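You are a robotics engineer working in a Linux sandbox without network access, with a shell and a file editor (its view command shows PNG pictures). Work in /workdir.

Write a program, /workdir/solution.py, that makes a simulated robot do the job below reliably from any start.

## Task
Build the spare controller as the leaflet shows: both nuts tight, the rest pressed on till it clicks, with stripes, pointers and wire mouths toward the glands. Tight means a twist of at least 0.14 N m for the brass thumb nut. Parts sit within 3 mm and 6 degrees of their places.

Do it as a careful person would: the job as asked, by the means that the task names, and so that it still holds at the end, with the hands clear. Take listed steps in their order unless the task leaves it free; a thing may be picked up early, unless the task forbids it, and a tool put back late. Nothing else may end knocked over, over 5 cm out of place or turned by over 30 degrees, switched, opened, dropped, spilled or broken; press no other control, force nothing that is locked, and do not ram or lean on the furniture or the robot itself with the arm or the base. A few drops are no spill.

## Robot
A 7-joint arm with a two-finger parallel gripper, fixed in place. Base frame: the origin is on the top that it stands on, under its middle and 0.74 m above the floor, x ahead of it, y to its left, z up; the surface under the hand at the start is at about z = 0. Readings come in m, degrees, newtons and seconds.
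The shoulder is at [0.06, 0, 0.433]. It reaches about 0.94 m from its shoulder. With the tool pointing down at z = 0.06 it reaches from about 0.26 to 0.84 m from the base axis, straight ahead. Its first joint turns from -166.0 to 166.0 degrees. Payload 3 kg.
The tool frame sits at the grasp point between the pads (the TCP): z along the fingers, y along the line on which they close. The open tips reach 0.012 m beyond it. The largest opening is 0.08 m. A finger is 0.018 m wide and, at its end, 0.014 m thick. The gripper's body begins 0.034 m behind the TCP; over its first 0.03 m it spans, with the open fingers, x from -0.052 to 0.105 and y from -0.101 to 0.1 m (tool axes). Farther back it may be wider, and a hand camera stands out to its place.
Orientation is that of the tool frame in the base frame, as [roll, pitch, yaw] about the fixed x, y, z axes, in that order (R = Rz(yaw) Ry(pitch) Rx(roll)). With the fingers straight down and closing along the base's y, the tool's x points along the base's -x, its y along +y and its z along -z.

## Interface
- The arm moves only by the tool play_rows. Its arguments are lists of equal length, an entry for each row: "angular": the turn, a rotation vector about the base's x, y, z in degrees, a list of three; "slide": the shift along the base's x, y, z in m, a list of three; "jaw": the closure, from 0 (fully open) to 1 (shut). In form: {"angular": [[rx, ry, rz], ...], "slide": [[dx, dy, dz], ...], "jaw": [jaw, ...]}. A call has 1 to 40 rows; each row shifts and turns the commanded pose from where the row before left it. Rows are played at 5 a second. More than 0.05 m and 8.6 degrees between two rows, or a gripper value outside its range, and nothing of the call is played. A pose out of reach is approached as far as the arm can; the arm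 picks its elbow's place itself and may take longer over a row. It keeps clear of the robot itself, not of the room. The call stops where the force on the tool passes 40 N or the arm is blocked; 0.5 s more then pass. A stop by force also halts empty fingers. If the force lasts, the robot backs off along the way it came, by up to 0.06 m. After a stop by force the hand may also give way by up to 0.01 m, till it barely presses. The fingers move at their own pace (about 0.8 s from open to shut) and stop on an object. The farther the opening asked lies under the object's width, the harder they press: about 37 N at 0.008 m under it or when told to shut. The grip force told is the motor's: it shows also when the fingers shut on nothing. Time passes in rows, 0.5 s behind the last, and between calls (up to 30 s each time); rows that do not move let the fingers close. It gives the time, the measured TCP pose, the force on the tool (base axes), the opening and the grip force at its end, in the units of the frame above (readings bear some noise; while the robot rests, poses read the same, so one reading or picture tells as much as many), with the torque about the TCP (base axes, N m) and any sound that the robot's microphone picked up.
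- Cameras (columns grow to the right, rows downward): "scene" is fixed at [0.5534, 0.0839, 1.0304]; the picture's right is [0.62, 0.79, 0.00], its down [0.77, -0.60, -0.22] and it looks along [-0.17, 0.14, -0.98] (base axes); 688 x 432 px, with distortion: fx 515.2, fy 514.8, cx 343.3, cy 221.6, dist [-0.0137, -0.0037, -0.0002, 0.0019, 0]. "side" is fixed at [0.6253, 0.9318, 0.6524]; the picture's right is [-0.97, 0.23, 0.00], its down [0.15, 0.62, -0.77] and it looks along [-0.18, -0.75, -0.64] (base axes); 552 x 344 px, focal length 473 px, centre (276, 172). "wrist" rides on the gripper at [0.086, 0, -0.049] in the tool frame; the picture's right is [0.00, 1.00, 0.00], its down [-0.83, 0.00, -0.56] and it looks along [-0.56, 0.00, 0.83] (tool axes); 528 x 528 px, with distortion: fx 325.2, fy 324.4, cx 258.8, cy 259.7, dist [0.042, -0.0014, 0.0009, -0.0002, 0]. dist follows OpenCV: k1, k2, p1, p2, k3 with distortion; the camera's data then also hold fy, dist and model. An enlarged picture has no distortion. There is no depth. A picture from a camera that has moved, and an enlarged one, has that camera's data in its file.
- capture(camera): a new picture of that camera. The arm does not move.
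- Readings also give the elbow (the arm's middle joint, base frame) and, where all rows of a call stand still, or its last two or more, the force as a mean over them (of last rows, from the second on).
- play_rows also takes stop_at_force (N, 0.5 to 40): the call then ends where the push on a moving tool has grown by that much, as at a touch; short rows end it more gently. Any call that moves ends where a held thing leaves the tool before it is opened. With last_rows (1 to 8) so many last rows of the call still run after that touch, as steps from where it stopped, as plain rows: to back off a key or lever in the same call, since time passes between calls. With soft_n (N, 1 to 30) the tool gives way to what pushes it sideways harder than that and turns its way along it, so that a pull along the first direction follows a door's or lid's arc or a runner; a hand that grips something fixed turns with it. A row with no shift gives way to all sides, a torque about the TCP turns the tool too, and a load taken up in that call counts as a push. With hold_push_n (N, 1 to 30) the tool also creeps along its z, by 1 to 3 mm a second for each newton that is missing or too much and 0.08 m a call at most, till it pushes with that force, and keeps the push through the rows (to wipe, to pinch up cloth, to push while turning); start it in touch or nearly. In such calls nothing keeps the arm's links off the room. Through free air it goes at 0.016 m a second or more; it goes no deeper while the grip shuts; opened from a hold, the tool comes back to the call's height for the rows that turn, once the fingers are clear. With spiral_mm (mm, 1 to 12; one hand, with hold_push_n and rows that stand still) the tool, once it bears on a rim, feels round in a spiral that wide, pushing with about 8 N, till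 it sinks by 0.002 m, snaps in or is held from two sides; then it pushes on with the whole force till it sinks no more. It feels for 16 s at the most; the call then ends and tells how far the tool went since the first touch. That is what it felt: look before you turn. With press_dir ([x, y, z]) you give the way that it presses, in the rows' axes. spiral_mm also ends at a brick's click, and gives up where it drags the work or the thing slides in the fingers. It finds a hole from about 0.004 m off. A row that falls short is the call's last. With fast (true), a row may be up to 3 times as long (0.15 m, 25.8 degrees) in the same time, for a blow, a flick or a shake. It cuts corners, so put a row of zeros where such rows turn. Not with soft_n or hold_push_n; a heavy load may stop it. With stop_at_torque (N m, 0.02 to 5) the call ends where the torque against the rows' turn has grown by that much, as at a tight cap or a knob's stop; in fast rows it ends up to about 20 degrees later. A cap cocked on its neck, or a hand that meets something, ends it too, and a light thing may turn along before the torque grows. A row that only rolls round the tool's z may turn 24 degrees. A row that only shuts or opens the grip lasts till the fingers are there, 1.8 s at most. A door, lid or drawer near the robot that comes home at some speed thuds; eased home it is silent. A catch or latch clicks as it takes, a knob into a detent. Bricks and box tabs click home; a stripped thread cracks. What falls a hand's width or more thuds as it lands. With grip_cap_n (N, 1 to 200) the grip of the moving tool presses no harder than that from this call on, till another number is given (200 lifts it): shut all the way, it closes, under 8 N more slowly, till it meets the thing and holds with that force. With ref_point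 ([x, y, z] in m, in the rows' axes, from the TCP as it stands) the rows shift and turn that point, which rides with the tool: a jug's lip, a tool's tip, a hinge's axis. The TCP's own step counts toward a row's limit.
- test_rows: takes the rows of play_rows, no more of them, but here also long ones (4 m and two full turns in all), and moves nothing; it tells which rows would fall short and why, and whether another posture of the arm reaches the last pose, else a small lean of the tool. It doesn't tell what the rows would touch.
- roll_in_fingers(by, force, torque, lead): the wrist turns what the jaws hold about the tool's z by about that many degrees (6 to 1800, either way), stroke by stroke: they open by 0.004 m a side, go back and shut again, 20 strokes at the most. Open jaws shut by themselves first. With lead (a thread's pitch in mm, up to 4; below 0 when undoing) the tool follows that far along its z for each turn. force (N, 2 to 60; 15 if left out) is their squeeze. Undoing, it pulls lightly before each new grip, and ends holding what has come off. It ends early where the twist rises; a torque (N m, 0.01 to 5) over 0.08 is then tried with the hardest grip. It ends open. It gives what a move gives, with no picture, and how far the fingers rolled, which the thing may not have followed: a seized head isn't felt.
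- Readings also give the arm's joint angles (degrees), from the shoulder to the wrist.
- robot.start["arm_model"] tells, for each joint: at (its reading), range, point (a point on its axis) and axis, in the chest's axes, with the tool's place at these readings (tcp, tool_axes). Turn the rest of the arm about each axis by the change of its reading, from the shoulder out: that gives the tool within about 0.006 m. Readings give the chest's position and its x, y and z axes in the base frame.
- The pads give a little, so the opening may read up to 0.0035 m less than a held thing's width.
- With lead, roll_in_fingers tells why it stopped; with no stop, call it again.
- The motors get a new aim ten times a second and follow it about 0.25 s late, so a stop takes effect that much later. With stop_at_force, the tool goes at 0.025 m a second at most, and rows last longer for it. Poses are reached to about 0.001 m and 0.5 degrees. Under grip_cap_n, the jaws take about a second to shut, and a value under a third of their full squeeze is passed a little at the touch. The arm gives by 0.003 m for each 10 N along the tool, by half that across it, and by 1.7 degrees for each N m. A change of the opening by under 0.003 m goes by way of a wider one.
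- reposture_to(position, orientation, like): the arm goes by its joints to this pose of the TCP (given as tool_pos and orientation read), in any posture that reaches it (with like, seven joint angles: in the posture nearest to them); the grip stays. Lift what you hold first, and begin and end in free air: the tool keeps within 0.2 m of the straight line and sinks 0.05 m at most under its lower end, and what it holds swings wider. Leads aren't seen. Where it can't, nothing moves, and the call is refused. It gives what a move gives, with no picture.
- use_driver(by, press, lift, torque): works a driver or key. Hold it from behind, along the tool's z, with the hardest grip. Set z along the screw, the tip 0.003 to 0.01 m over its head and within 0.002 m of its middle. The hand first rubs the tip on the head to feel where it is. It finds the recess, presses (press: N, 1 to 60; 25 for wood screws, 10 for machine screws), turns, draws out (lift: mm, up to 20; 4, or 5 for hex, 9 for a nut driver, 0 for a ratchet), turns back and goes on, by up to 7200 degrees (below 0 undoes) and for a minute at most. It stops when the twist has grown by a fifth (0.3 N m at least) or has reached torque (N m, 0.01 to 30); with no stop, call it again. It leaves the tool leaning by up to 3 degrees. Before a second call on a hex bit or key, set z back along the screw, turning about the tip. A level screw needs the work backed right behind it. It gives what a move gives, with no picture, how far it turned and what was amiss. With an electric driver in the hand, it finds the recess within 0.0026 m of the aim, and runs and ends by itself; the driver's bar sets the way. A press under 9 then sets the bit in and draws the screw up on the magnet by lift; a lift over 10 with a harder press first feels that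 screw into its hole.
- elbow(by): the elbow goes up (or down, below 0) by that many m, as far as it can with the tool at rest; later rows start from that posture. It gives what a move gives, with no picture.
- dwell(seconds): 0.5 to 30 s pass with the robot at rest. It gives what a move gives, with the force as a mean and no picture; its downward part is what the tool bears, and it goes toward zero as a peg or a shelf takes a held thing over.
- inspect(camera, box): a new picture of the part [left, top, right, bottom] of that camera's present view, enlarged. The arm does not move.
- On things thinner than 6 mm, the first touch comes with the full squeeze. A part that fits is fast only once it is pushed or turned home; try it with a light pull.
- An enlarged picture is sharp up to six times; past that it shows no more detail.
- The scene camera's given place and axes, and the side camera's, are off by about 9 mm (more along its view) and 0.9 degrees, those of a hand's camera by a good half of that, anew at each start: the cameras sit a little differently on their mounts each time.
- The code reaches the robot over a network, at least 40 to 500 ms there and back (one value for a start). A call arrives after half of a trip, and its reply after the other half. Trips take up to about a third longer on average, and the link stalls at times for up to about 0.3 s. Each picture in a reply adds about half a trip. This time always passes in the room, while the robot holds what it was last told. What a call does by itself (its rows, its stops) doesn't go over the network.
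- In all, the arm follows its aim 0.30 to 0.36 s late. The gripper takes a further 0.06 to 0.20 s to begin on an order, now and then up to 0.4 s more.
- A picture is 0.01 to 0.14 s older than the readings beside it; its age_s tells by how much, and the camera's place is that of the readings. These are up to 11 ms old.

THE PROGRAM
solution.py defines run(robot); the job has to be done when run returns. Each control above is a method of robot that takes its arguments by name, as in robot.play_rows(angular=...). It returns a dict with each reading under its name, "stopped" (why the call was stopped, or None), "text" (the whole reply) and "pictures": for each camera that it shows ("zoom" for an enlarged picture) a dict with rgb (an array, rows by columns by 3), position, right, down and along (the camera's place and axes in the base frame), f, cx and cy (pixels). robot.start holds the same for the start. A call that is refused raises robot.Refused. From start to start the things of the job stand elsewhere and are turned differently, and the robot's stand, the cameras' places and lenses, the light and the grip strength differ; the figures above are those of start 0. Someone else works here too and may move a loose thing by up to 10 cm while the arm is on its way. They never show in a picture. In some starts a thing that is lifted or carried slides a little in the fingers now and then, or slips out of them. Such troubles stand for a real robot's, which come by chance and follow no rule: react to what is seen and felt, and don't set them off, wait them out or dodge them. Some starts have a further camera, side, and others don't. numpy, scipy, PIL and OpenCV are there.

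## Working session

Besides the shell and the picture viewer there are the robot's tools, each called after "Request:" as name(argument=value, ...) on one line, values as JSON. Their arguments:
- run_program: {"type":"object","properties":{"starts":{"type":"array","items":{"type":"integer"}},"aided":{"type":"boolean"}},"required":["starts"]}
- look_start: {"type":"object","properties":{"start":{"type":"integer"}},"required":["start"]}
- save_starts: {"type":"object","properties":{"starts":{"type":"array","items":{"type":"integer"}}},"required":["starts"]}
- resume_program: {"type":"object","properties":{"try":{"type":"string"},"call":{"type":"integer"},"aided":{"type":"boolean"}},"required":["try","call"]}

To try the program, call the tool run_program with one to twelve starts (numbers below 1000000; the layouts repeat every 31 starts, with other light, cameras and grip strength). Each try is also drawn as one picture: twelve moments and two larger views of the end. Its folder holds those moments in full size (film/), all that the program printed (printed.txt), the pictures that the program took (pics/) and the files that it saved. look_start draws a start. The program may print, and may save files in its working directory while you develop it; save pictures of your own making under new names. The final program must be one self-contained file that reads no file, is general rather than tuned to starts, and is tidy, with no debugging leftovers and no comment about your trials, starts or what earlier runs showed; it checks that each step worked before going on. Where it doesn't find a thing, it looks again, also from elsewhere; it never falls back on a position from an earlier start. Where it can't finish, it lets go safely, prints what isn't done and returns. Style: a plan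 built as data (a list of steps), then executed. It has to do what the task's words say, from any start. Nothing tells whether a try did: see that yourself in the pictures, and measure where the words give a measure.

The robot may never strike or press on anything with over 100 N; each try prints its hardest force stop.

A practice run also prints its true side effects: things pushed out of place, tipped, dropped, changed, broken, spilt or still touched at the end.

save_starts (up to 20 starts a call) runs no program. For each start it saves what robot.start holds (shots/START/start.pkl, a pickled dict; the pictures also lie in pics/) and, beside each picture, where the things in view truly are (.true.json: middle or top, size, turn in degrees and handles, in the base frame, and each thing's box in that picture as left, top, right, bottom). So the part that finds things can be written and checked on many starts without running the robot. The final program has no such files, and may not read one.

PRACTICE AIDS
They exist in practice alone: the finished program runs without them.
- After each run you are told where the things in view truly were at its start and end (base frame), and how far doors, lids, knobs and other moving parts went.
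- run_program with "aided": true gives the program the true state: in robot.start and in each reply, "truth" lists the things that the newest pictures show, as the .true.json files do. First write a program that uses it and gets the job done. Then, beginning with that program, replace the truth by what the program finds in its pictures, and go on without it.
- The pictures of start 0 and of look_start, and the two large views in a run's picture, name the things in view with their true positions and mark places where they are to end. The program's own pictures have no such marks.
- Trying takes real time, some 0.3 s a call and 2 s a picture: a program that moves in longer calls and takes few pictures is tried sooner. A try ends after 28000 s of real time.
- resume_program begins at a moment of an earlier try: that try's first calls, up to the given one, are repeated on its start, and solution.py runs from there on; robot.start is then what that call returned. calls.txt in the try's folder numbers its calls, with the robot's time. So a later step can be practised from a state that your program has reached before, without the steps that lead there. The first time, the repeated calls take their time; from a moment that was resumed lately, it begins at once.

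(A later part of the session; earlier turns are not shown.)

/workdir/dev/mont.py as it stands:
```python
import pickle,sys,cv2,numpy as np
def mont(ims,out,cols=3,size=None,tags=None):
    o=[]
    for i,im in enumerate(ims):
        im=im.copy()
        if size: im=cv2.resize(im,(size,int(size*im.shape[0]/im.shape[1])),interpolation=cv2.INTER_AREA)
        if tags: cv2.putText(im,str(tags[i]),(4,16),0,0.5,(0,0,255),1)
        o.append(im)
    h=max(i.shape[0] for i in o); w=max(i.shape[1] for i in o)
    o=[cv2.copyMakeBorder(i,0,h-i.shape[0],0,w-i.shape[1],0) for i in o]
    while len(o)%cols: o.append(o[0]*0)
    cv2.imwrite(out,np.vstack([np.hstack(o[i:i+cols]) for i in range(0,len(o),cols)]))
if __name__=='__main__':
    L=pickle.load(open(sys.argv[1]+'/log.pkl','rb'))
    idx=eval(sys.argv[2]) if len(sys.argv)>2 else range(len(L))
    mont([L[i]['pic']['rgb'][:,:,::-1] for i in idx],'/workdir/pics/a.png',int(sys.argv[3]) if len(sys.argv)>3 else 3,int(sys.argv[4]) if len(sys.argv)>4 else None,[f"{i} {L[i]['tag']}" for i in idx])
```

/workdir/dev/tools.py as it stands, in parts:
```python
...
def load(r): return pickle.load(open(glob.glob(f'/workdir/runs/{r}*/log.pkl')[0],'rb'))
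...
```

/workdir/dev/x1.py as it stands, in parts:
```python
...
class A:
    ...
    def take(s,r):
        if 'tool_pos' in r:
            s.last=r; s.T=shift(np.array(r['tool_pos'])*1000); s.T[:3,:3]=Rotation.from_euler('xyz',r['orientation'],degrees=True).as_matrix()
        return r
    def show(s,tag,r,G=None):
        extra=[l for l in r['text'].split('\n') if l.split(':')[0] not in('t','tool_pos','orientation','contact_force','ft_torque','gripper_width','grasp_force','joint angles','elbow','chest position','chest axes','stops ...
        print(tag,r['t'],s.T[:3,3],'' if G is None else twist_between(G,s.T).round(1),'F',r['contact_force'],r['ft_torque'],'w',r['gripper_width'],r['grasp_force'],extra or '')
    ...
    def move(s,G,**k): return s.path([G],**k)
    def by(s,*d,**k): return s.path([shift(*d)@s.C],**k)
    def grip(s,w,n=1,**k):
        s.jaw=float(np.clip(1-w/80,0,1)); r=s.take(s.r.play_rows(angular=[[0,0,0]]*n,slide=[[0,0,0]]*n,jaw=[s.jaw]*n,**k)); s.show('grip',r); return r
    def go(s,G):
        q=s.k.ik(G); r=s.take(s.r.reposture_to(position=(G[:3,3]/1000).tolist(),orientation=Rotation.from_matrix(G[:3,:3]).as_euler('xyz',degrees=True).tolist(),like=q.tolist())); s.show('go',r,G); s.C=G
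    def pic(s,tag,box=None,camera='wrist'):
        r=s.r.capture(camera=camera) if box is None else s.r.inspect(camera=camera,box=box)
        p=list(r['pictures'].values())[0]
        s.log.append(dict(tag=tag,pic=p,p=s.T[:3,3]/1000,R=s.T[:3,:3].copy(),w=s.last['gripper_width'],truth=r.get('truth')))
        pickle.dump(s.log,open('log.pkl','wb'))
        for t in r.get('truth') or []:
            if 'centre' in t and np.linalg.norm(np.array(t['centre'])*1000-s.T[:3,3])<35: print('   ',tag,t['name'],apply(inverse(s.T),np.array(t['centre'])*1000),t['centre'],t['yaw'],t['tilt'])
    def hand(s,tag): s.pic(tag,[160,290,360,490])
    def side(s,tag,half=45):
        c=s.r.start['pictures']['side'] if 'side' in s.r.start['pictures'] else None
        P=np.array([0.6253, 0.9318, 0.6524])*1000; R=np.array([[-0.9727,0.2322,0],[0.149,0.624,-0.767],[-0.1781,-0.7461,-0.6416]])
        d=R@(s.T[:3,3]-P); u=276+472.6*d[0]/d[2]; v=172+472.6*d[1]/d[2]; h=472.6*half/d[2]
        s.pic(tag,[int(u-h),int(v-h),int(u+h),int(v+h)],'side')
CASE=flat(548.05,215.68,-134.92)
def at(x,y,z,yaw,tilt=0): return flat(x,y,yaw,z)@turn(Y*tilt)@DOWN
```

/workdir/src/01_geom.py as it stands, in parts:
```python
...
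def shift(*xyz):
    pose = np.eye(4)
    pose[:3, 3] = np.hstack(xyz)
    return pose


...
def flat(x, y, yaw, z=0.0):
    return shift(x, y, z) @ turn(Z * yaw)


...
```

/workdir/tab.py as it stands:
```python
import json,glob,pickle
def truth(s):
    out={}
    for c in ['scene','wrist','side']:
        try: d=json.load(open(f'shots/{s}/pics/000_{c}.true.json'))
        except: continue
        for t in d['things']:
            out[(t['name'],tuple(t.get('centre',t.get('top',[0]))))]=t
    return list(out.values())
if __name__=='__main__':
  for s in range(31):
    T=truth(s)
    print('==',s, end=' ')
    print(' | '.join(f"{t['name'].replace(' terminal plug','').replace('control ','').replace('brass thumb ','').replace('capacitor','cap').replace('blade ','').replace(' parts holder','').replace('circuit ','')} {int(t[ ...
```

View /workdir/start0/pics/000_scene.png

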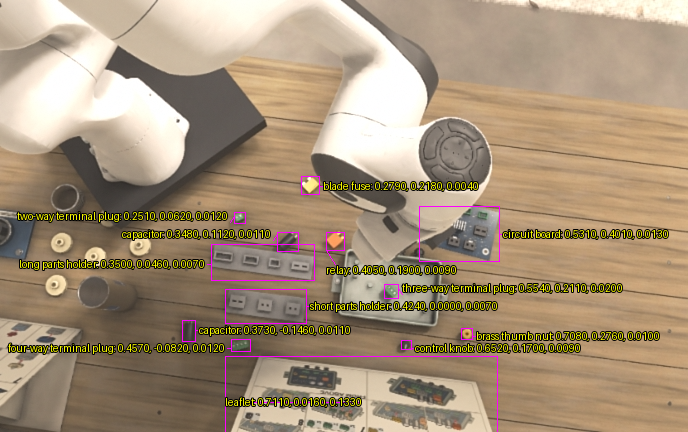

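View /workdir/start0/pics/000_side.png

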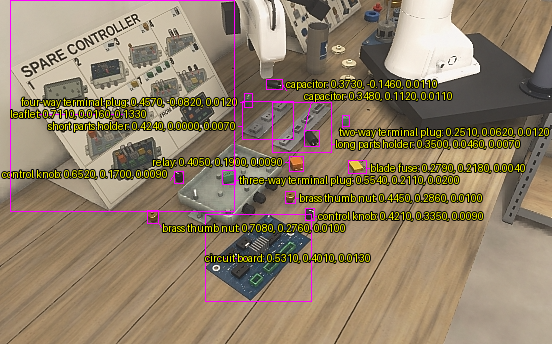

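View /workdir/start0/pics/000_wrist.png

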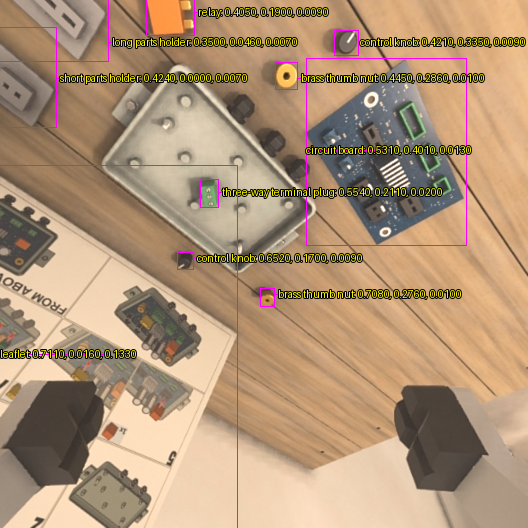

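```bash
cd /workdir; python3 tab.py | head -8; cat shots/0/pics/000_scene.true.json | head -60; ls shots/0 shots/0/pics; ls pics
```

```text
== 0 board 531,401,13 y-143 t0 | cap 373,-146,11 y50 t90 | cap 348,112,11 y8 t90 | relay 405,190,9 y-177 t90 | fuse 279,218,4 y96 t89 | two-way 251,62,12 y76 t0 | three-way 554,211,20 y6 t0 | four-way 457,-82,12 y66 t0 | knob 421,335,9 y-123 t0 | knob 652,170,9 y37 t0 | nut 445,286,10 y143 t0 | nut 708,276,10 y-28 t0 | leaflet 711,16,133 y-134 t0 | long 350,46,7 y-135 t0 | short 424,0,7 y-135 t0
== 1 board 683,418,13 y-136 t0 | cap 325,-162,11 y156 t90 | cap 211,140,11 y162 t90 | relay 402,328,9 y72 t90 | fuse 321,136,4 y90 t89 | two-way 362,240,12 y147 t0 | three-way 491,213,20 y40 t0 | four-way 308,311,12 y-9 t0 | knob 500,440,9 y131 t0 | knob 776,296,9 y142 t0 | nut 695,287,10 y-106 t0 | nut 399,199,10 y-126 t0 | long 350,46,7 y-135 t0
== 2 board 477,136,13 y-177 t0 | cap 465,300,19 y-158 t90 | cap 776,136,11 y98 t90 | relay 595,79,9 y-1 t90 | fuse 199,214,4 y33 t89 | two-way 677,463,12 y-169 t0 | three-way 607,218,7 y-6 t90 | four-way 641,199,12 y-36 t0 | knob 266,338,9 y-48 t0 | knob 215,382,9 y173 t0 | nut 533,262,10 y29 t0 | nut 515,387,10 y-8 t0 | long 686,274,7 y7 t0 | short 650,350,7 y0 t0
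== 3 board 155,387,13 y-179 t0 | cap 280,248,11 y-15 t90 | cap 412,384,19 y-96 t90 | relay 653,463,12 y-157 t90 | fuse 637,198,4 y112 t89 | two-way 389,343,20 y91 t0 | three-way 522,289,12 y152 t0 | four-way 384,149,12 y-41 t0 | knob 509,223,9 y-155 t0 | knob 395,456,9 y-146 t0 | nut 329,461,10 y92 t0 | nut 462,149,10 y-55 t0 | leaflet 489,589,133 y-2 t0 | short 601,430,7 y-11 t0
== 4 board 122,279,13 y-4 t0 | cap 457,174,11 y40 t90 | cap 462,70,11 y-168 t90 | relay 395,244,17 y-179 t90 | fuse 711,258,7 y-128 t73 | two-way 410,146,12 y136 t0 | three-way 646,225,18 y66 t0 | four-way 485,369,12 y-154 t0 | knob 136,528,9 y138 t0 | knob 278,383,9 y124 t0 | nut 226,162,10 y-132 t0 | nut 371,138,10 y-15 t0 | long 594,232,7 y14 t0 | short 600,350,7 y0 t0 | impeller 870,265,9 y32 t0
== 5 board 414,146,13 y-90 t0 | cap 232,356,11 y168 t90 | cap 776,218,11 y-96 t90 | relay 513,141,9 y-141 t90 | fuse 755,446,4 y118 t89 | two-way 489,310,20 y-67 t0 | three-way 826,287,12 y-179 t0 | four-way 517,389,12 y92 t0 | knob 58,407,9 y19 t0 | knob 351,439,9 y-148 t0 | nut 500,231,10 y-28 t0 | nut 560,203,10 y-83 t0 | long 670,315,7 y0 t0 | short 650,400,7 y0 t0
== 6 board 231,663,13 y-114 t0 | cap 217,240,11 y-149 t90 | cap 461,337,11 y-46 t90 | relay 407,-12,9 y153 t90 | fuse 220,491,4 y-179 t89 | two-way 192,427,12 y116 t0 | three-way 355,418,20 y40 t0 | four-way 230,324,12 y108 t0 | knob 464,420,9 y3 t0 | knob 450,727,9 y82 t0 | nut 237,137,10 y50 t0 | nut 449,354,10 y-84 t0 | leaflet 589,440,133 y-90 t0 | short 400,200,7 y-90 t0 | long 315,180,7 y-90 t0
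== 7 board 126,349,13 y-26 t0 | cap 370,333,11 y47 t90 | cap 713,383,11 y66 t90 | relay 474,196,20 y-100 t55 | fuse 378,268,22 y70 t3 | two-way 511,68,12 y51 t0 | three-way 651,54,12 y82 t0 | four-way 765,140,12 y-31 t0 | knob 463,125,9 y34 t0 | knob 253,299,9 y158 t0 | nut 289,94,10 y32 t0 | nut 591,136,10 y-78 t0 | leaflet 460,489,133 y0 t0
{"time_s": 0.0, "things": [{"name": "circuit board", "centre": [0.531, 0.401, 0.013], "size": [0.166, 0.104, 0.026], "yaw": -143.0, "tilt": 0, "foot_top_z": [0.0, 0.026], "box": [419, 206, 499, 261]}, {"name": "capacitor", "centre": [0.373, -0.146, 0.011], "size": [0.022, 0.022, 0.041], "yaw": 50.0, "tilt": 90, "foot_top_z": [-0.004, 0.026], "box": [182, 320, 195, 341]}, {"name": "capacitor", "centre": [0.348, 0.112, 0.011], "size": [0.022, 0.022, 0.041], "yaw": 8.0, "tilt": 90, "foot_top_z": [-0.001, 0.024], "box": [277, 232, 298, 251]}, {"name": "relay", "centre": [0.405, 0.19, 0.009], "size": [0.024, 0.018, 0.032], "yaw": -177.0, "tilt": 90, "foot_top_z": [0.0, 0.018], "box": [326, 232, 344, 250]}, {"name": "blade fuse", "centre": [0.279, 0.218, 0.004], "size": [0.029, 0.009, 0.029], "yaw": 96.0, "tilt": 89, "foot_top_z": [-0.001, 0.009], "box": [301, 176, 319, 194]}, {"name": "two-way terminal plug", "centre": [0.251, 0.062, 0.012], "size": [0.016, 0.014, 0.024], "yaw": 76.0, "tilt": 0, "foot_top_z": [0.0, 0.025], "box": [234, 212, 245, 223]}, {"name": "three-way terminal plug", "centre": [0.554, 0.211, 0.02], "size": [0.024, 0.014, 0.024], "yaw": 6.0, "tilt": 0, "foot_top_z": [0.008, 0.033], "box": [384, 284, 398, 298]}, {"name": "four-way terminal plug", "centre": [0.457, -0.082, 0.012], "size": [0.031, 0.014, 0.024], "yaw": 66.0, "tilt": 0, "foot_top_z": [0.0, 0.025], "box": [231, 339, 250, 351]}, {"name": "control knob", "centre":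 [0.421, 0.335, 0.009], "size": [0.016, 0.015, 0.017], "yaw": -123.0, "tilt": 0, "foot_top_z": [0.0, 0.017]}, {"name": "control knob", "centre": [0.652, 0.17, 0.009], "size": [0.016, 0.015, 0.017], "yaw": 37.0, "tilt": 0, "foot_top_z": [0.0, 0.017], "box": [401, 340, 411, 349]}, {"name": "brass thumb nut", "centre": [0.445, 0.286, 0.01], "size": [0.019, 0.019, 0.019], "yaw": 143.0, "tilt": 0, "foot_top_z": [0.0, 0.019]}, {"name": "brass thumb nut", "centre": [0.708, 0.276, 0.01], "size": [0.019, 0.019, 0.019], "yaw": -28.0, "tilt": 0, "foot_top_z": [0.0, 0.019], "box": [461, 328, 472, 339]}, {"name": "leaflet", "centre": [0.711, 0.016, 0.133], "size": [0.42, 0.193, 0.265], "yaw": -134.0, "tilt": 0, "foot_top_z": [0.0, 0.265], "box": [225, 356, 497, 446]}, {"name": "long parts holder", "centre": [0.35, 0.046, 0.007], "size": [0.204, 0.048, 0.014], "yaw": -135.0, "tilt": 0, "foot_top_z": [0.0, 0.014], "box": [211, 244, 314, 280]}, {"name": "short parts holder", "centre": [0.424, 0.0, 0.007], "size": [0.156, 0.048, 0.014], "yaw": -135.0, "tilt": 0, "foot_top_z": [0.0, 0.014], "box": [225, 289, 306, 323]}]}shots/0:
pics
start.pkl

shots/0/pics:
000_scene.json
000_scene.png
000_scene.true.json
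000_side.json
000_side.png
000_side.true.json
000_wrist.json
000_wrist.png
000_wrist.true.json
a.png
b.png
m0.png
m1.png
m2.pngException ignored on flushing sys.stdout:
BrokenPipeError: [Errno 32] Broken pipe
```

```bash
cd /workdir; for f in dev/m1.py dev/m2.py dev/m3.py dev/m4.py; do echo "#### $f"; cat $f; done; cat runs/010_start0/printed.txt | cut -c1-220 | head -40; ls runs/010_start0
```

```text
#### dev/m1.py
from tools import *
L=load('007');L5=load('005');L6=load('006')
M=NOM@shift(2,-.1,10.7)@turn([-.4,0,-.8])
def board(p):
    g=type('g',(),p); t=g.t
    S=[block(0,0,g.W,g.D,0,t,'blue')]
    for x,y in ((g.h1x,g.h1y),(g.h2x,g.h2y)): S+=[mark(circle(x,y,g.ring),t,'m'),mark(circle(x,y,g.hole),t+.05,'m')]
    for x in (g.c1,g.c2): S+=[block(x,g.cy,g.cw,g.cd,t,g.sz,'k'),mark(oblong(x,g.cy-g.my,g.mw,g.md),g.sz,'w')]
    S+=[block(g.rx,g.ry,g.rw,g.rd,t,g.sz,'k'),block(g.fx,g.fy,g.fw,g.fd,t,g.sz,'k')]
    for x,w in ((g.p2,g.w2),(g.p3,g.w3),(g.p4,g.w4)): S+=[block(x,g.py,w,g.pd,t,g.pz,'g'),mark(oblong(x,g.py,w-2*g.wall,g.pd-2*g.wall),g.pz,'k')]
    for x in (g.k1,g.k2): S+=[block(x,g.ky,g.kw,g.kw,t,g.kz,'b'),post(x,g.ky,g.sd,g.kz,g.st,'m',12)]
    S+=[block(g.hx+i*g.hp,g.hy,g.ht,g.hd,t,g.hz,'m') for i in range(-3,4)]
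    for x,y,px,w,d in ((g.c1s,g.cys,g.cpx,g.cs,g.cs),(g.c2s,g.cys,g.cpx,g.cs,g.cs),(g.rxs,g.rys,g.rpx,g.rs,g.rt),(g.fxs,g.fys,g.fpx,g.fs,g.ft)):
        S+=[mark(oblong(x+s*px,y,w,d),g.sz,'k') for s in(-1,1)]
    return S
P=dict(c1s=-36,c2s=-4,cys=33,cpx=5,cs=4,rxs=-52,rys=-2,rpx=6,rs=8,rt=3.5,fxs=38,fys=0,fpx=8,fs=10,ft=3.5,W=166,D=104,t=2.2,h1x=-72,h1y=35,h2x=72,h2y=-14,ring=13,hole=6.5,c1=-36,c2=-4,cy=32,cw=22,cd=18,sz=10,my=7.5,mw=8,md=3,rx=-52,ry=-3,rw=25,rd=18,fx=38,fy=0,fw=30,fd=11,p2=-50,p3=-12,p4=32,w2=18.5,w3=26,w4=33.5,py=-37,pd=13,pz=10,wall=2,k1=34,k2=67,ky=34,kw=12,kz=8,sd=6,st=18,hx=0,hy=0,hp=5,ht=2,hd=18,hz=26)
V=[VW(l,M) for l in L[:12]+[L5[1],L6[11],L5[0],L5[2]]]
T=flat(531,401,-143)
fr=[k for k in P if k not in('W','D')]
G=[[T,V,(5,5,1e-3,1e-3,1e-3,3)]]
P=measure(board,P,fr,G,spacing=1.5)
for i in range(2):
    G[0][0],M=calib(Shape(board(P),1.5),G[0][0],V,M,reaches=(1,.7,.5))
    P=measure(board,P,fr,G,reaches=(1,.7,.5),spacing=1.5)
np.save('dev/M0t.npy',M)
sh=Shape(board(P),1.5)
mont([draw(V[i],[(sh,G[0][0])],1.5) for i in (7,13)],'pics/a.png',2)
#### dev/m2.py
from tools import *
L=load('007');L5=load('005');L6=load('006')
M=np.load('dev/M0.npy')
A=[];b=[]
for l in L+L5+L6:
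    if l['pic']['rgb'].shape[0]!=528: continue
    A.append(np.c_[l['R'],np.eye(3)]); b.append((l['pic']['position']-l['p'])*1000)
A=np.vstack(A);b=np.hstack(b);x=np.linalg.lstsq(A,b,rcond=None)[0]; print('cam in tool, world offset',x,(A@x-b).reshape(-1,3).std(0))
def G(p): return type('g',(),p)
FRONT=turn(X*90)
def relay(p):
    g=G(p); return [block(0,0,g.w,g.d,0,g.h,'o',bevel=.7)]+[block(s*g.px,0,g.pw,g.pt,-g.pl,0,'m') for s in(-1,1)]
def fuse(p):
    g=G(p); return [block(0,0,g.w,g.d,0,g.h,'o',bevel=.6),block(0,0,g.w2,g.d2,g.h,g.h2,'o',bevel=.5)]+[block(s*g.px,0,g.pw,g.pt,-g.pl,0,'m') for s in(-1,1)]
def cap(p):
    g=G(p); return [post(0,0,g.w,0,g.h,'k',32,bevel=1),mark(circle(0,0,g.top),g.h,'m')]+[block(s*g.px,0,g.pw,g.pw,-g.pl,0,'m') for s in(-1,1)]
def plug(p):
    g=G(p); return [block(0,g.by,g.w,g.d,0,g.h,'o',bevel=.6),block(0,0,g.fw,g.fd,-g.pl,0,'g')]+[mark(circle(s*g.pitch,g.sy,g.sd),g.h,'m') for s in(-1,0,1)]+[mark(oblong(s*g.pitch,g.mz,g.mw,g.mh),g.d/2-g.by,'k',FRONT) for s in(-1,0,1)]
def knob(p):
    g=G(p); return [post(0,0,g.w,0,g.h,'k',32,bevel=.8),mark(oblong(0,-g.py,g.pw,g.pl),g.h,'w'),mark(oblong(0,g.sz,g.pw,g.sl),g.w/2+.2,'w',FRONT)]
def nut(p):
    g=G(p); return [post(0,0,g.c,0,g.z,'k',32),post(0,0,g.w,g.z,g.h,'k',32,bevel=.7),mark(circle(0,0,g.hole),g.h,'w')]
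ims=[]
def do(make,P,T,ls,spread=(3,3,.3,1,1,8),fixed=(),reaches=(2,1.5,1,.7,.5,.3)):
    V=[View(l['pic'],M) for l in ls]; Gr=[[T,V,spread]]
    P=measure(make,P,[k for k in P if k not in fixed],Gr,reaches,.5); sh=Shape(make(P),1.2)
    ims.extend(draw(v,[(sh,Gr[0][0])],1,1.05) for v in V[:3]); return P
def lying(x,y,z,axis,back,roll=0): return shift(x,y,z)@turn(Z*axis)@turn(Y*90)@turn(Z*(90+roll))@shift(0,0,-back)
do(relay,dict(w=24,d=18,h=24,px=5,pw=5,pt=1.5,pl=7.5),lying(405,190,9.3,-87,8),L5[5:7])
do(fuse,dict(w=28,d=8,h=18,w2=29,d2=9,h2=21,px=8,pw=8,pt=1.5,pl=7.5),lying(279,218,4.5,6,7),L5[7:9])
do(cap,dict(w=22,h=33,top=17,px=4.5,pw=1.8,pl=7.5),lying(348,112,11.3,-82,13),L5[3:5],spread=(3,3,.3,8,8,8))
do(plug,dict(w=24,d=14,by=0,h=17,fw=21,fd=8,pl=7.5,pitch=7.6,sy=0,sd=5.4,mz=8,mw=5,mh=6),flat(554,211,6,15.8),[L6[i] for i in (8,9,6,7)])
do(knob,dict(w=15.5,h=17,py=3.5,pw=1.2,pl=7,sz=9,sl=14),flat(421,335,-123,.3),L5[13:15])
do(nut,dict(c=11,z=9,w=19,h=19,hole=5.5),flat(445,286,0,.3),[L6[10]]+L5[15:17])
mont(ims,'pics/a.png',5,340)
#### dev/m3.py
from tools import *
L=load('007');L5=load('005');L6=load('006')
M=np.load('dev/M0t.npy')
ims=[]
def case(p):
    g=G(p); S=[]
    o=oblong(0,0,g.W,g.D,g.r); i=oblong(0,0,g.W-2*g.t,g.D-2*g.t,g.r-g.t)
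    for k in range(len(o)):
        j=(k+1)%len(o); S.append(Solid([o[k],o[j],i[j],i[k]],g.H-3,g.H,'c'))
    S+=[post(x,y,g.pd,g.fz,g.pz,'c',16,taper=g.tp/g.pd) for x,y in ((-g.a,-g.b),(g.a,-g.b),(g.a,g.b),(0,g.c),(0,-g.c),(g.e,0),(-g.e,0),(g.s1x,g.s1y),(g.s2x,g.s2y))]
    S+=[post(x,y,g.sd,g.pz,g.sz,'m',12) for x,y in ((g.s1x,g.s1y),(g.s2x,g.s2y))]
    S+=[block(s*(g.W/2+g.fl/2),0,g.fl,g.fw,0,g.ft,'c') for s in (-1,1)]
    return S
V=[VW(l,M) for l in L[12:16]+[L6[4],L6[9],L6[11],L6[7],L6[6]]]
Gr=[[flat(547.5,215.3,-135),V,(5,5,1e-3,1e-3,1e-3,2)]]
P=dict(W=191,D=129,r=10,t=3,H=26,pd=10,tp=8,fz=8,pz=15,a=72,b=42,c=35,e=40,s1x=-72,s1y=36,s2x=72,s2y=-14,sd=5,sz=32,fl=20,fw=44,ft=3)
P=measure(case,P,P,Gr,(5,4,3,2,1.5,1,.7),1.5); sh=Shape(case(P),2); ims+=[draw(V[i],[(sh,Gr[0][0])]) for i in (1,2,5,6)]
def short(p):
    g=G(p); S=[block(0,0,156,48,0,g.t,'h',bevel=1)]
    for x,w,d,px,sw,sd in ((g.x1,g.w1,g.d1,5,g.s,g.s),(g.x2,g.w1,g.d1,5,g.s,g.s),(g.x3,g.w3,g.d3,6,g.sw,g.sd)):
        S+=[block(x,g.y,w,d,g.t,g.h,'h')]+[mark(oblong(x+s*px,g.y,sw,sd),g.h,'k') for s in(-1,1)]
    return S
def long(p):
    g=G(p); S=[block(0,0,204,48,0,g.t,'h',bevel=1)]
    S+=[block(g.x1,g.y,g.w1,g.d1,g.t,g.h,'h')]+[mark(oblong(g.x1+s*8,g.y,g.sw,g.sd),g.h,'k') for s in(-1,1)]
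    for x,n in((g.x2,2),(g.x3,3),(g.x4,4)): S+=[block(x,g.y,n*7.62+g.w,g.d,g.t,g.h,'h'),mark(oblong(x,g.y,n*7.62+g.iw,g.id),g.h,'k')]
    return S
V=[VW(l,M) for l in L[16:20]+[L6[5]]]
for f,T,P in((short,flat(424,0,-135),dict(t=6,h=14,y=0,x1=-55,x2=0,x3=55,w1=27,d1=22,w3=30,d3=23,s=4,sw=8,sd=3.5)),(long,flat(350,46,-135),dict(t=6,h=14,y=0,x1=-77,x2=-26,x3=23,x4=78,w1=35,d1=16,sw=10,sd=3.5,w=7,d=17,iw=1,id=10))):
    Gr=[[T,V,(2,2,1e-3,1e-3,1e-3,2)]]; P=measure(f,P,P,Gr,(3,2,1.5,1,.7),1.5); ims.append(draw(V[2],[(Shape(f(P),2),Gr[0][0])]))
mont(ims,'pics/a.png',3)
#### dev/m4.py
from tools import *
L=load('007');L9=load('009');L10=load('010')
M=np.load('dev/M0t.npy')
def fing(p):
    g=G(p); S=[]
    for s in(-1,1):
        S+=[block(g.x,s*(g.w/2+g.o+g.t/2)+g.y,g.W,g.t,g.z0,g.z1,'k'),block(g.x,s*(g.w/2+g.o+g.t+g.t2/2)+g.y,g.W2,g.t2,g.z2,g.z3,'k')]
    return S
ims=[]
for l in (L[24],L[21],L[20],L9[6]):
    P=dict(w=l['w']*1000,x=0,y=0,o=0,t=9.5,W=18,z0=-8,z1=10,t2=5,W2=18.5,z2=-8,z3=10)
    v=VW(l,M); Gr=[[TP(l),[v],(1e-3,)*6]]
    P=measure(fing,P,['y','o','t','z0','z1','t2','z2','z3'],Gr,(3,2,1.5,1,.7,.5),.5); ims.append(draw(v,[(Shape(fing(P),1),TP(l))]))
ims+=[l['pic']['rgb'][:,:,::-1] for l in (L10[4],L10[7])]
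mont(ims,'pics/a.png',3)
go 5.8 [ 373.5 -146.9   92.8] [-0.3 -0.3 -0.2  0.1  0.1 -0.2] F [-0.4, 0.0, 0.3] [0.0, 0.01, 0.04] w 0.08 0.1 
grip 7.2 [ 373.8 -146.8   92.8]  F [-0.3, 0.6, 0.6] [0.0, -0.01, 0.01] w 0.0333 0.1 ['mean force: [0.11, -0.19, -0.1]']
mv 8.8 [ 374.7 -147.1   12.4] [ 0.9 -0.5 -0.6  0.1  0.1 -0.2] F [-0.2, 1.1, 1.7] [-0.02, -0.01, 0.02] w 0.0333 0.0 
grip 11.6 [ 374.5 -147.    12.4]  F [0.4, 0.1, 0.4] [0.02, 0.01, -0.04] w 0.021 4.3 ['mean force: [0.05, -0.08, 0.21]']
mv 13.0 [ 374.3 -146.    92.7] [ 0.5  0.6 -0.3  0.1  0.1 -0.2] F [-0.3, -0.1, -0.7] [0.02, 0.02, -0.03] w 0.021 4.5 
    held capacitor [-1.64  0.08  1.7 ] [0.373, -0.145, 0.091] 50.0 90
go 15.9 [440.7 218.4  89.8] [ 0.1  0.  -0.2 -0.1 -0.   0.1] F [0.3, 1.0, -0.6] [0.03, -0.03, 0.01] w 0.021 4.6 
mv 17.2 [441.2 218.1  41.6] [-0.1  0.4 -0.4 -0.1 -0.1  0.1] F [-0.1, 0.4, -1.2] [0.02, 0.01, -0.01] w 0.021 4.4 
mv 19.2 [440.9 217.9  33.8] [-0.4  0.2  0.8 -0.1 -0.1  0.2] F [-0.9, 1.9, 2.9] [-0.05, -0.01, 0.02] w 0.021 4.3 
    piv capacitor [-2.83 -0.16 -0.21] [0.439, 0.22, 0.034] 57.0 78
mv 20.7 [440.7 217.9  30.4] [-0.6  0.2  1.4 -0.2 -0.1  0.1] F [-0.4, 0.0, 2.8] [-0.05, -0.02, 0.0] w 0.0211 4.3 
    piv capacitor [-3.39  0.41 -0.61] [0.438, 0.22, 0.031] 66.0 68
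mv 22.2 [441.1 217.9  25.7] [-0.2  0.2  0.7 -0.2 -0.1  0.1] F [-1.2, 0.1, 2.8] [-0.03, -0.02, -0.02] w 0.0211 5.2 
    piv capacitor [-4.38 -0.01 -1.32] [0.438, 0.221, 0.027] 76.0 54
mv 23.7 [441.  218.   21.2] [-0.3  0.3  0.2 -0.2 -0.1  0.1] F [-1.2, 1.1, 3.2] [-0.01, -0.03, -0.01] w 0.0211 4.1 
    piv capacitor [-4.24 -0.01 -1.81] [0.438, 0.221, 0.023] 82.0 42
mv 25.0 [441.  217.9  21.2] [-1.   1.   0.2 -0.1 -0.   0.2] F [-2.7, 2.7, 0.0] [0.0, -0.01, 0.0] w 0.0211 4.8 
    piv capacitor [-4.31 -0.09 -1.81] [0.438, 0.221, 0.023] 82.0 42
mv 26.3 [441.5 216.5  70.8] [-0.5 -0.4 -0.2 -0.1 -0.   0.1] F [0.6, -0.5, -0.8] [-0.01, 0.04, -0.02] w 0.0211 4.7 
    after capacitor [-4.95 -0.02 -1.21] [0.438, 0.22, 0.072] 82.0 42
    s capacitor [-4.95 -0.02 -1.21] [0.438, 0.22, 0.072] 82.0 42
mv 30.2 [380.8 290.1  59.4] [ 0.8  0.1 -0.6  0.1 -0.2  0.3] F [0.0, -0.8, -0.2] [-0.01, 0.05, 0.02] w 0.0211 4.2 
mv 31.2 [379.1 289.8  60.5] [-0.1 -0.1 -0.1  0.1 -0.3  0. ] F [0.5, 0.2, -0.2] [0.02, -0.01, -0.02] w 0.0211 4.7 
[-0.9  -0.2   0.5   0.05 -0.09 -0.3 ]
mv 32.1 [380.3 289.9  59.3] [ 0.2 -0.2 -0.8 -0.2 -0.  -0.3] F [-0.7, 0.0, -0.5] [-0.02, 0.05, 0.0] w 0.0211 4.9 
[ 0.3  -0.1  -0.7  -0.37  0.25 -0.3 ]
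mv 33.1 [379.9 289.1  60.4] [ 0.1 -1.1 -0.4 -0.2 -0.1 -0.1] F [0.2, 0.4, -0.4] [-0.01, -0.01, 0.02] w 0.0211 4.4 
[-0.1  -0.9   0.4   0.05 -0.09  0.2 ]
mv 34.1 [380.6 289.9  60.1] [ 0.7 -1.2 -0.3 -0.1 -0.2  0.1] F [-0.2, -1.1, -0.2] [0.0, 0.02, -0.04] w 0.0211 4.3 
[ 0.6  -0.1   0.1   0.05 -0.09  0.2 ]
mv 35.1 [379.9 290.5  59.8] [ 0.6 -0.7 -0.5  0.1 -0.  -0.1] F [0.0, 0.3, -0.2] [-0.02, -0.02, 0.01] w 0.0211 4.4 
[-0.1   0.5  -0.2   0.26  0.15 -0.2 ]
mv 36.8 [379.8 290.6  49.6] [ 0.5 -0.6 -0.7  0.1 -0.1 -0.1] F [0.0, 1.0, -0.5] [-0.03, -0.04, -0.04] w 0.0211 4.7 
[-0.2   0.6  -0.4   0.17  0.1  -0.2 ]
mv 37.8 [379.8 290.6  49.6] [ 0.2 -0.6 -0.7  0.1 -0.1 -0.1] F [0.7, 0.1, 0.5] [-0.02, 0.01, -0.03] w 0.0211 4.3 
mv 38.8 [381.  291.   49.6] [ 1.1 -0.2 -0.7  0.1 -0.1  0. ] F [-1.1, 1.3, -0.1] [-0.01, 0.03, 0.03] w 0.0211 4.3 
mv 39.7 [380.8 290.5  50.5] [ 0.6 -0.7  0.2  0.1 -0.1  0. ] F [0.5, -0.8, -0.4] [-0.01, 0.0, -0.02] w 0.0211 4.3 
mv 40.7 [380.8 290.4  50.5] [ 0.9 -0.8  0.2  0.1 -0.1  0. ] F [-0.8, 1.1, 0.5] [0.0, -0.01, 0.04] w 0.0211 4.4 
mv 41.7 [380.8 290.4  50.5] [ 1.2 -0.8  0.2  0.1 -0.1  0. ] F [-0.2, -0.3, 0.1] [0.0, 0.0, 0.0] w 0.0211 4.1 
mv 42.6 [379.5 290.6  50.2] [ 0.2 -0.6 -0.1  0.1 -0.1 -0.1] F [0.1, 0.6, 0.2] [0.02, 0.0, -0.01] w 0.0211 4.3 
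calls.txt
film
film.png
log.pkl
pics
printed.txt
solution.py
```

```bash
cd /workdir; python3 dev/m1.py | tail -3; cat runs/010_start0/calls.txt | head -12; python3 - <<'E'
import pickle
s=pickle.load(open('shots/0/start.pkl','rb'))
print(s.keys()); print(s['text'])
E
```

```text
mount [-5.3   2.33  9.23  0.59 -0.56 -0.79] pose [530.82 400.94  -0.  ] -142.4511209697326 [0.38 0.5  0.44 0.47 0.35 0.37 0.27 0.38 0.31 0.24 0.27 0.34 0.19 0.15 0.28 0.31]
c1s=-36.11 c2s=-4.07 cys=32.89 cpx=5.00 cs=4.89 rxs=-52.15 rys=-2.21 rpx=5.97 rs=8.67 rt=4.12 fxs=38.00 fys=-0.10 fpx=7.99 fs=10.79 ft=4.33 t=1.94 h1x=-71.78 h1y=35.91 h2x=71.69 h2y=-13.96 ring=13.46 hole=6.59 c1=-36.12 c2=-4.08 cy=32.64 cw=21.95 cd=17.57 sz=9.78 my=7.41 mw=8.15 md=2.75 rx=-52.10 ry=-2.41 rw=24.98 rd=18.52 fx=38.31 fy=-0.33 fw=30.57 fd=11.39 p2=-50.12 p3=-12.06 p4=32.00 w2=18.43 w3=26.09 w4=33.73 py=-36.17 pd=12.99 pz=9.82 wall=1.88 k1=34.02 k2=66.11 ky=34.02 kw=11.89 kz=9.66 sd=4.30 st=20.03 hx=-0.05 hy=0.98 hp=5.01 ht=1.96 hd=17.95 hz=25.88 support 0.38
   pose [530.84 400.95  -0.  ] [   0.      0.   -142.47]
1 5.8 s reposture_to
2 7.2 s play_rows
3 8.8 s play_rows
4 11.6 s play_rows
5 13.0 s play_rows
6 13.1 s inspect
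7 15.9 s reposture_to
8 17.2 s play_rows
9 19.2 s play_rows
10 19.3 s inspect
11 20.7 s play_rows
12 20.8 s inspect
dict_keys(['stopped', 'text', 't', 'tool_pos', 'orientation', 'contact_force', 'ft_torque', 'gripper_width', 'grasp_force', 'joint angles', 'elbow', 'chest position', 'chest axes', 'pictures', 'arm_model'])
t: 0.0
tool_pos: [0.4945, 0.2621, 0.308]
orientation: [-180.0, 0.0, -180.0]
contact_force: [0.3, -0.5, 0.3]
ft_torque: [-0.02, 0.0, 0.0]
gripper_width: 0.08
grasp_force: 0.1
joint angles: [30.2, 3.2, 0.9, 134.5, -0.1, 42.3, 31.2]
elbow: [0.1472, 0.0518, 0.7444]
chest position: [-0.0, -0.0002, 0.433]
chest axes: [[1.0, -0.0002, 0.0], [0.0002, 1.0, 0.0], [0.0, 0.0, 1.0]]
```

```bash
cd /workdir; ./mk <<'E'
BOARD=flat(530.84,400.95,-142.47)
def run(robot):
    a=A(robot)
    G=at(554,211,29,6-90)
    a.go(shift(0,0,60)@G); a.grip(36); a.move(G,hold=1); a.grip(0,grip_cap_n=200); a.by(0,0,60)
    G=at(340,320,22,-90+40)
    a.go(shift(0,0,60)@G); a.move(shift(0,0,4)@G); a.by(0,0,-8,step=2,stop_at_force=3); a.grip(36); a.by(0,0,70)
    H=at(0,1,24.5,90)
    a.go(shift(0,0,60)@BOARD@H); a.grip(42); a.move(BOARD@H,hold=1,stop_at_force=5); a.grip(0,2); a.pic('grasp')
    a.by(0,0,70); a.pic('held')
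    a.go(CASE@shift(0,0,70)@H); a.pic('over')
    a.move(CASE@shift(0,0,38)@H,hold=1); a.pic('hover'); a.side('s',110)
    a.by(0,0,-26,step=3,stop_at_force=5); a.pic('down'); a.side('s',110)
E
```

```text
(no output)
```

Request:
run_program(starts=[0], aided=true)

```text
start 0: the program ran to its end; ended at 33 s after 25 calls; force stops 0; side effects: sc board is still touched; picture: runs/011_start0/film.png
truly, at the start (base frame, m): circuit board middle [0.531, 0.401, 0.013], turned -143.0 degrees; capacitor middle [0.373, -0.146, 0.011], turned 50.0 degrees; capacitor middle [0.348, 0.112, 0.011], turned 8.0 degrees; relay middle [0.405, 0.19, 0.009], turned -177.0 degrees; blade fuse middle [0.279, 0.218, 0.004], turned 96.0 degrees; two-way terminal plug middle [0.251, 0.062, 0.012], turned 76.0 degrees; three-way terminal plug middle [0.554, 0.211, 0.02], turned 6.0 degrees; four-way terminal plug middle [0.457, -0.082, 0.012], turned 66.0 degrees; control knob middle [0.421, 0.335, 0.009], turned -123.0 degrees; control knob middle [0.652, 0.17, 0.009], turned 37.0 degrees; brass thumb nut middle [0.445, 0.286, 0.01], turned 143.0 degrees; brass thumb nut middle [0.708, 0.276, 0.01], turned -28.0 degrees; leaflet middle [0.711, 0.016, 0.133], turned -134.0 degrees; long parts holder middle [0.35, 0.046, 0.007], turned -135.0 degrees; short parts holder middle [0.424, 0.0, 0.007], turned -135.0 degrees
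truly, at the end (base frame, m): circuit board middle [0.548, 0.215, 0.03], turned -135.0 degrees; capacitor middle [0.373, -0.146, 0.011], turned 50.0 degrees; capacitor middle [0.348, 0.112, 0.011], turned 8.0 degrees; relay middle [0.405, 0.19, 0.009], turned -177.0 degrees; blade fuse middle [0.279, 0.218, 0.004], turned 96.0 degrees; two-way terminal plug middle [0.251, 0.062, 0.012], turned 76.0 degrees; three-way terminal plug middle [0.34, 0.32, 0.012], turned 40.0 degrees; four-way terminal plug middle [0.457, -0.082, 0.012], turned 66.0 degrees; control knob middle [0.421, 0.335, 0.009], turned -123.0 degrees; control knob middle [0.652, 0.17, 0.009], turned 37.0 degrees; brass thumb nut middle [0.445, 0.286, 0.01], turned 143.0 degrees; brass thumb nut middle [0.708, 0.276, 0.01], turned -28.0 degrees; short parts holder middle [0.424, 0.0, 0.007], turned -135.0 degrees; leaflet middle [0.711, 0.016, 0.133], turned -134.0 degrees; long parts holder middle [0.35, 0.046, 0.007], turned -135.0 degrees
.2] [0.0, -0.02, -0.02] w 0.0231 37.2 ['mean force: [0.12, 0.0, 0.18]']
mv 8.2 [553.1 210.3  88.9] [-0.9 -0.7 -0.1  0.2 -0.1 -0.1] F [-0.8, -0.8, 0.3] [-0.01, -0.01, -0.02] w 0.0231 37.3 
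go 10.9 [340.5 319.8  82.1] [ 0.5 -0.2  0.1  0.2 -0.1 -0.2] F [0.1, 0.4, 0.1] [0.04, -0.01, 0.0] w 0.0231 37.3 
mv 13.1 [340.1 320.2  25.4] [ 0.1  0.2 -0.6  0.2 -0.1 -0.2] F [-0.9, 0.2, 0.5] [0.01, -0.02, 0.0] w 0.0231 36.6 
mv 14.6 [340.1 320.1  20.4] [ 0.1  0.1  2.4  0.2 -0.1 -0.2] F [0.6, -0.3, 0.9] [0.03, -0.03, 0.0] w 0.0231 36.5 ["stopped in row 4: the force on the tool changed by as much as was asked; the commanded pose now lies on the row's line, as far along as the tool got"]
grip 15.8 [340.1 320.1  20.3]  F [0.5, 0.1, -0.3] [0.01, 0.01, -0.01] w 0.0359 0.0 ['mean force: [-0.1, -0.03, -0.18]']
mv 17.2 [340.6 319.8  89.3] [ 0.5 -0.3 -1.1  0.   0.   0. ] F [0.0, 0.3, -0.5] [-0.03, -0.02, 0.0] w 0.0359 0.0 
go 19.4 [532.1 399.5  84.2] [ 0.7 -0.7 -0.3 -0.1  0.1  0.2] F [0.0, -1.4, -0.6] [0.01, -0.03, 0.0] w 0.0359 0.0 
grip 20.5 [531.  400.5  84.3]  F [-0.3, 0.0, 0.4] [0.04, 0.0, 0.0] w 0.0419 0.0 ['mean force: [-0.09, 0.02, -0.08]']
mv 23.9 [531.9 401.2  23.6] [ 0.5  1.  -0.9 -0.1  0.1  0.2] F [-0.6, 0.5, 0.0] [-0.01, 0.02, -0.02] w 0.0419 0.1 
grip 25.3 [531.5 401.3  23.6]  F [-0.4, -0.6, -0.5] [0.0, -0.01, -0.01] w 0.0317 36.7 ['mean force: [0.0, 0.03, 0.34]']
    grasp circuit board [ 0.84  0.05 10.6 ] [0.531, 0.402, 0.013] -143.0 0
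mv 26.8 [530.9 400.7  94.5] [-0.5  0.5  0.  -0.1  0.1  0.2] F [-0.9, 0.1, -1.5] [-0.01, 0.02, -0.01] w 0.0317 36.9 
    held circuit board [ 0.18  0.28 10.5 ] [0.531, 0.401, 0.084] -143.0 0
go 28.6 [549.1 214.7  94.2] [ 0.3 -0.3 -0.3  0.1 -0.1  0. ] F [-0.3, 0.1, -1.2] [-0.04, 0.01, -0.02] w 0.0317 37.2 
    over circuit board [ 0.28  0.11 10.2 ] [0.549, 0.215, 0.084] -135.0 0
mv 30.1 [548.4 215.   63.5] [-0.4  0.   1.   0.1 -0.1  0.1] F [-0.7, 0.5, -1.1] [0.0, 0.02, -0.01] w 0.0317 36.7 
    hover circuit board [ 0.28 -0.32 10.5 ] [0.548, 0.215, 0.053] -135.0 0
    s circuit board [ 0.28 -0.32 10.5 ] [0.548, 0.215, 0.053] -135.0 0
mv 33.0 [548.3 214.3  40.1] [-0.5 -0.7  3.6  0.1 -0.1  0. ] F [0.1, 0.7, -1.1] [0.01, -0.03, -0.02] w 0.0317 36.9 ["stopped in row 9: the force on the tool changed by as much as was asked; the commanded pose now lies on the row's line, as far along as the tool got"]
    down circuit board [ 0.71  0.27 10.1 ] [0.548, 0.215, 0.03] -135.0 0
    s circuit board [ 0.71  0.27 10.1 ] [0.548, 0.215, 0.03] -135.0 0
```

```bash
cd /workdir; python3 dev/mont.py runs/011_start0 "range(7)" 4 440
```

```text
(no output)
```

View /workdir/pics/a.png

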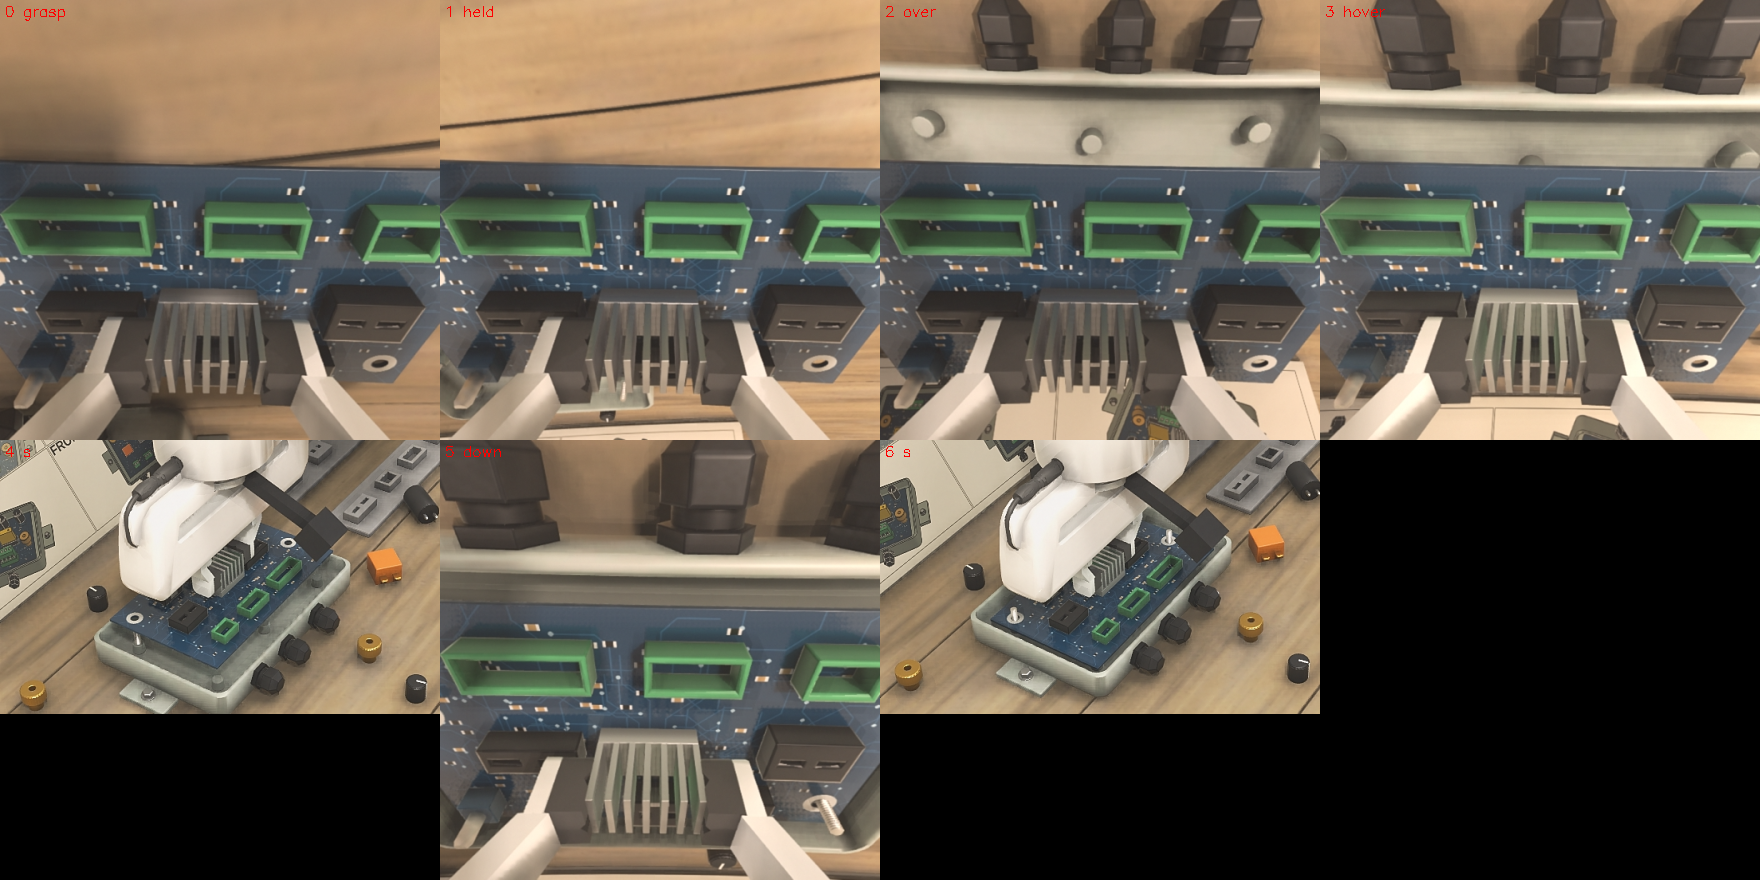

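```bash
cd /workdir; ./mk <<'E'
def run(robot):
    a=A(robot)
    a.grip(42); a.by(0,0,70)
    for (x,y),(u,v) in (((445,286),(-72,36)),((708,276),(72,-14))):
        G=at(x,y,21.5,-45)
        a.go(shift(0,0,70)@G); a.grip(32); a.move(G,hold=1,stop_at_force=5); a.grip(0); a.by(0,0,70); a.hand('held')
        G=CASE@at(u,v,21.5+38,90)
        a.go(shift(0,0,30)@G); a.move(G,hold=1); a.hand('hover')
        a.by(0,0,-20,step=2,stop_at_force=3); a.hand('down'); a.side('s')
        for i in range(4):
            r=a.take(robot.roll_in_fingers(by=720,lead=1.0,torque=0.2)); a.show('roll',r); print(r['joint angles']); a.C=a.T; a.hand('roll')
            if 'twist' in r['text'] or 'tight' in r['text']: break
        a.grip(32); a.by(0,0,60); a.side('s')
E
```

```text
(no output)
```

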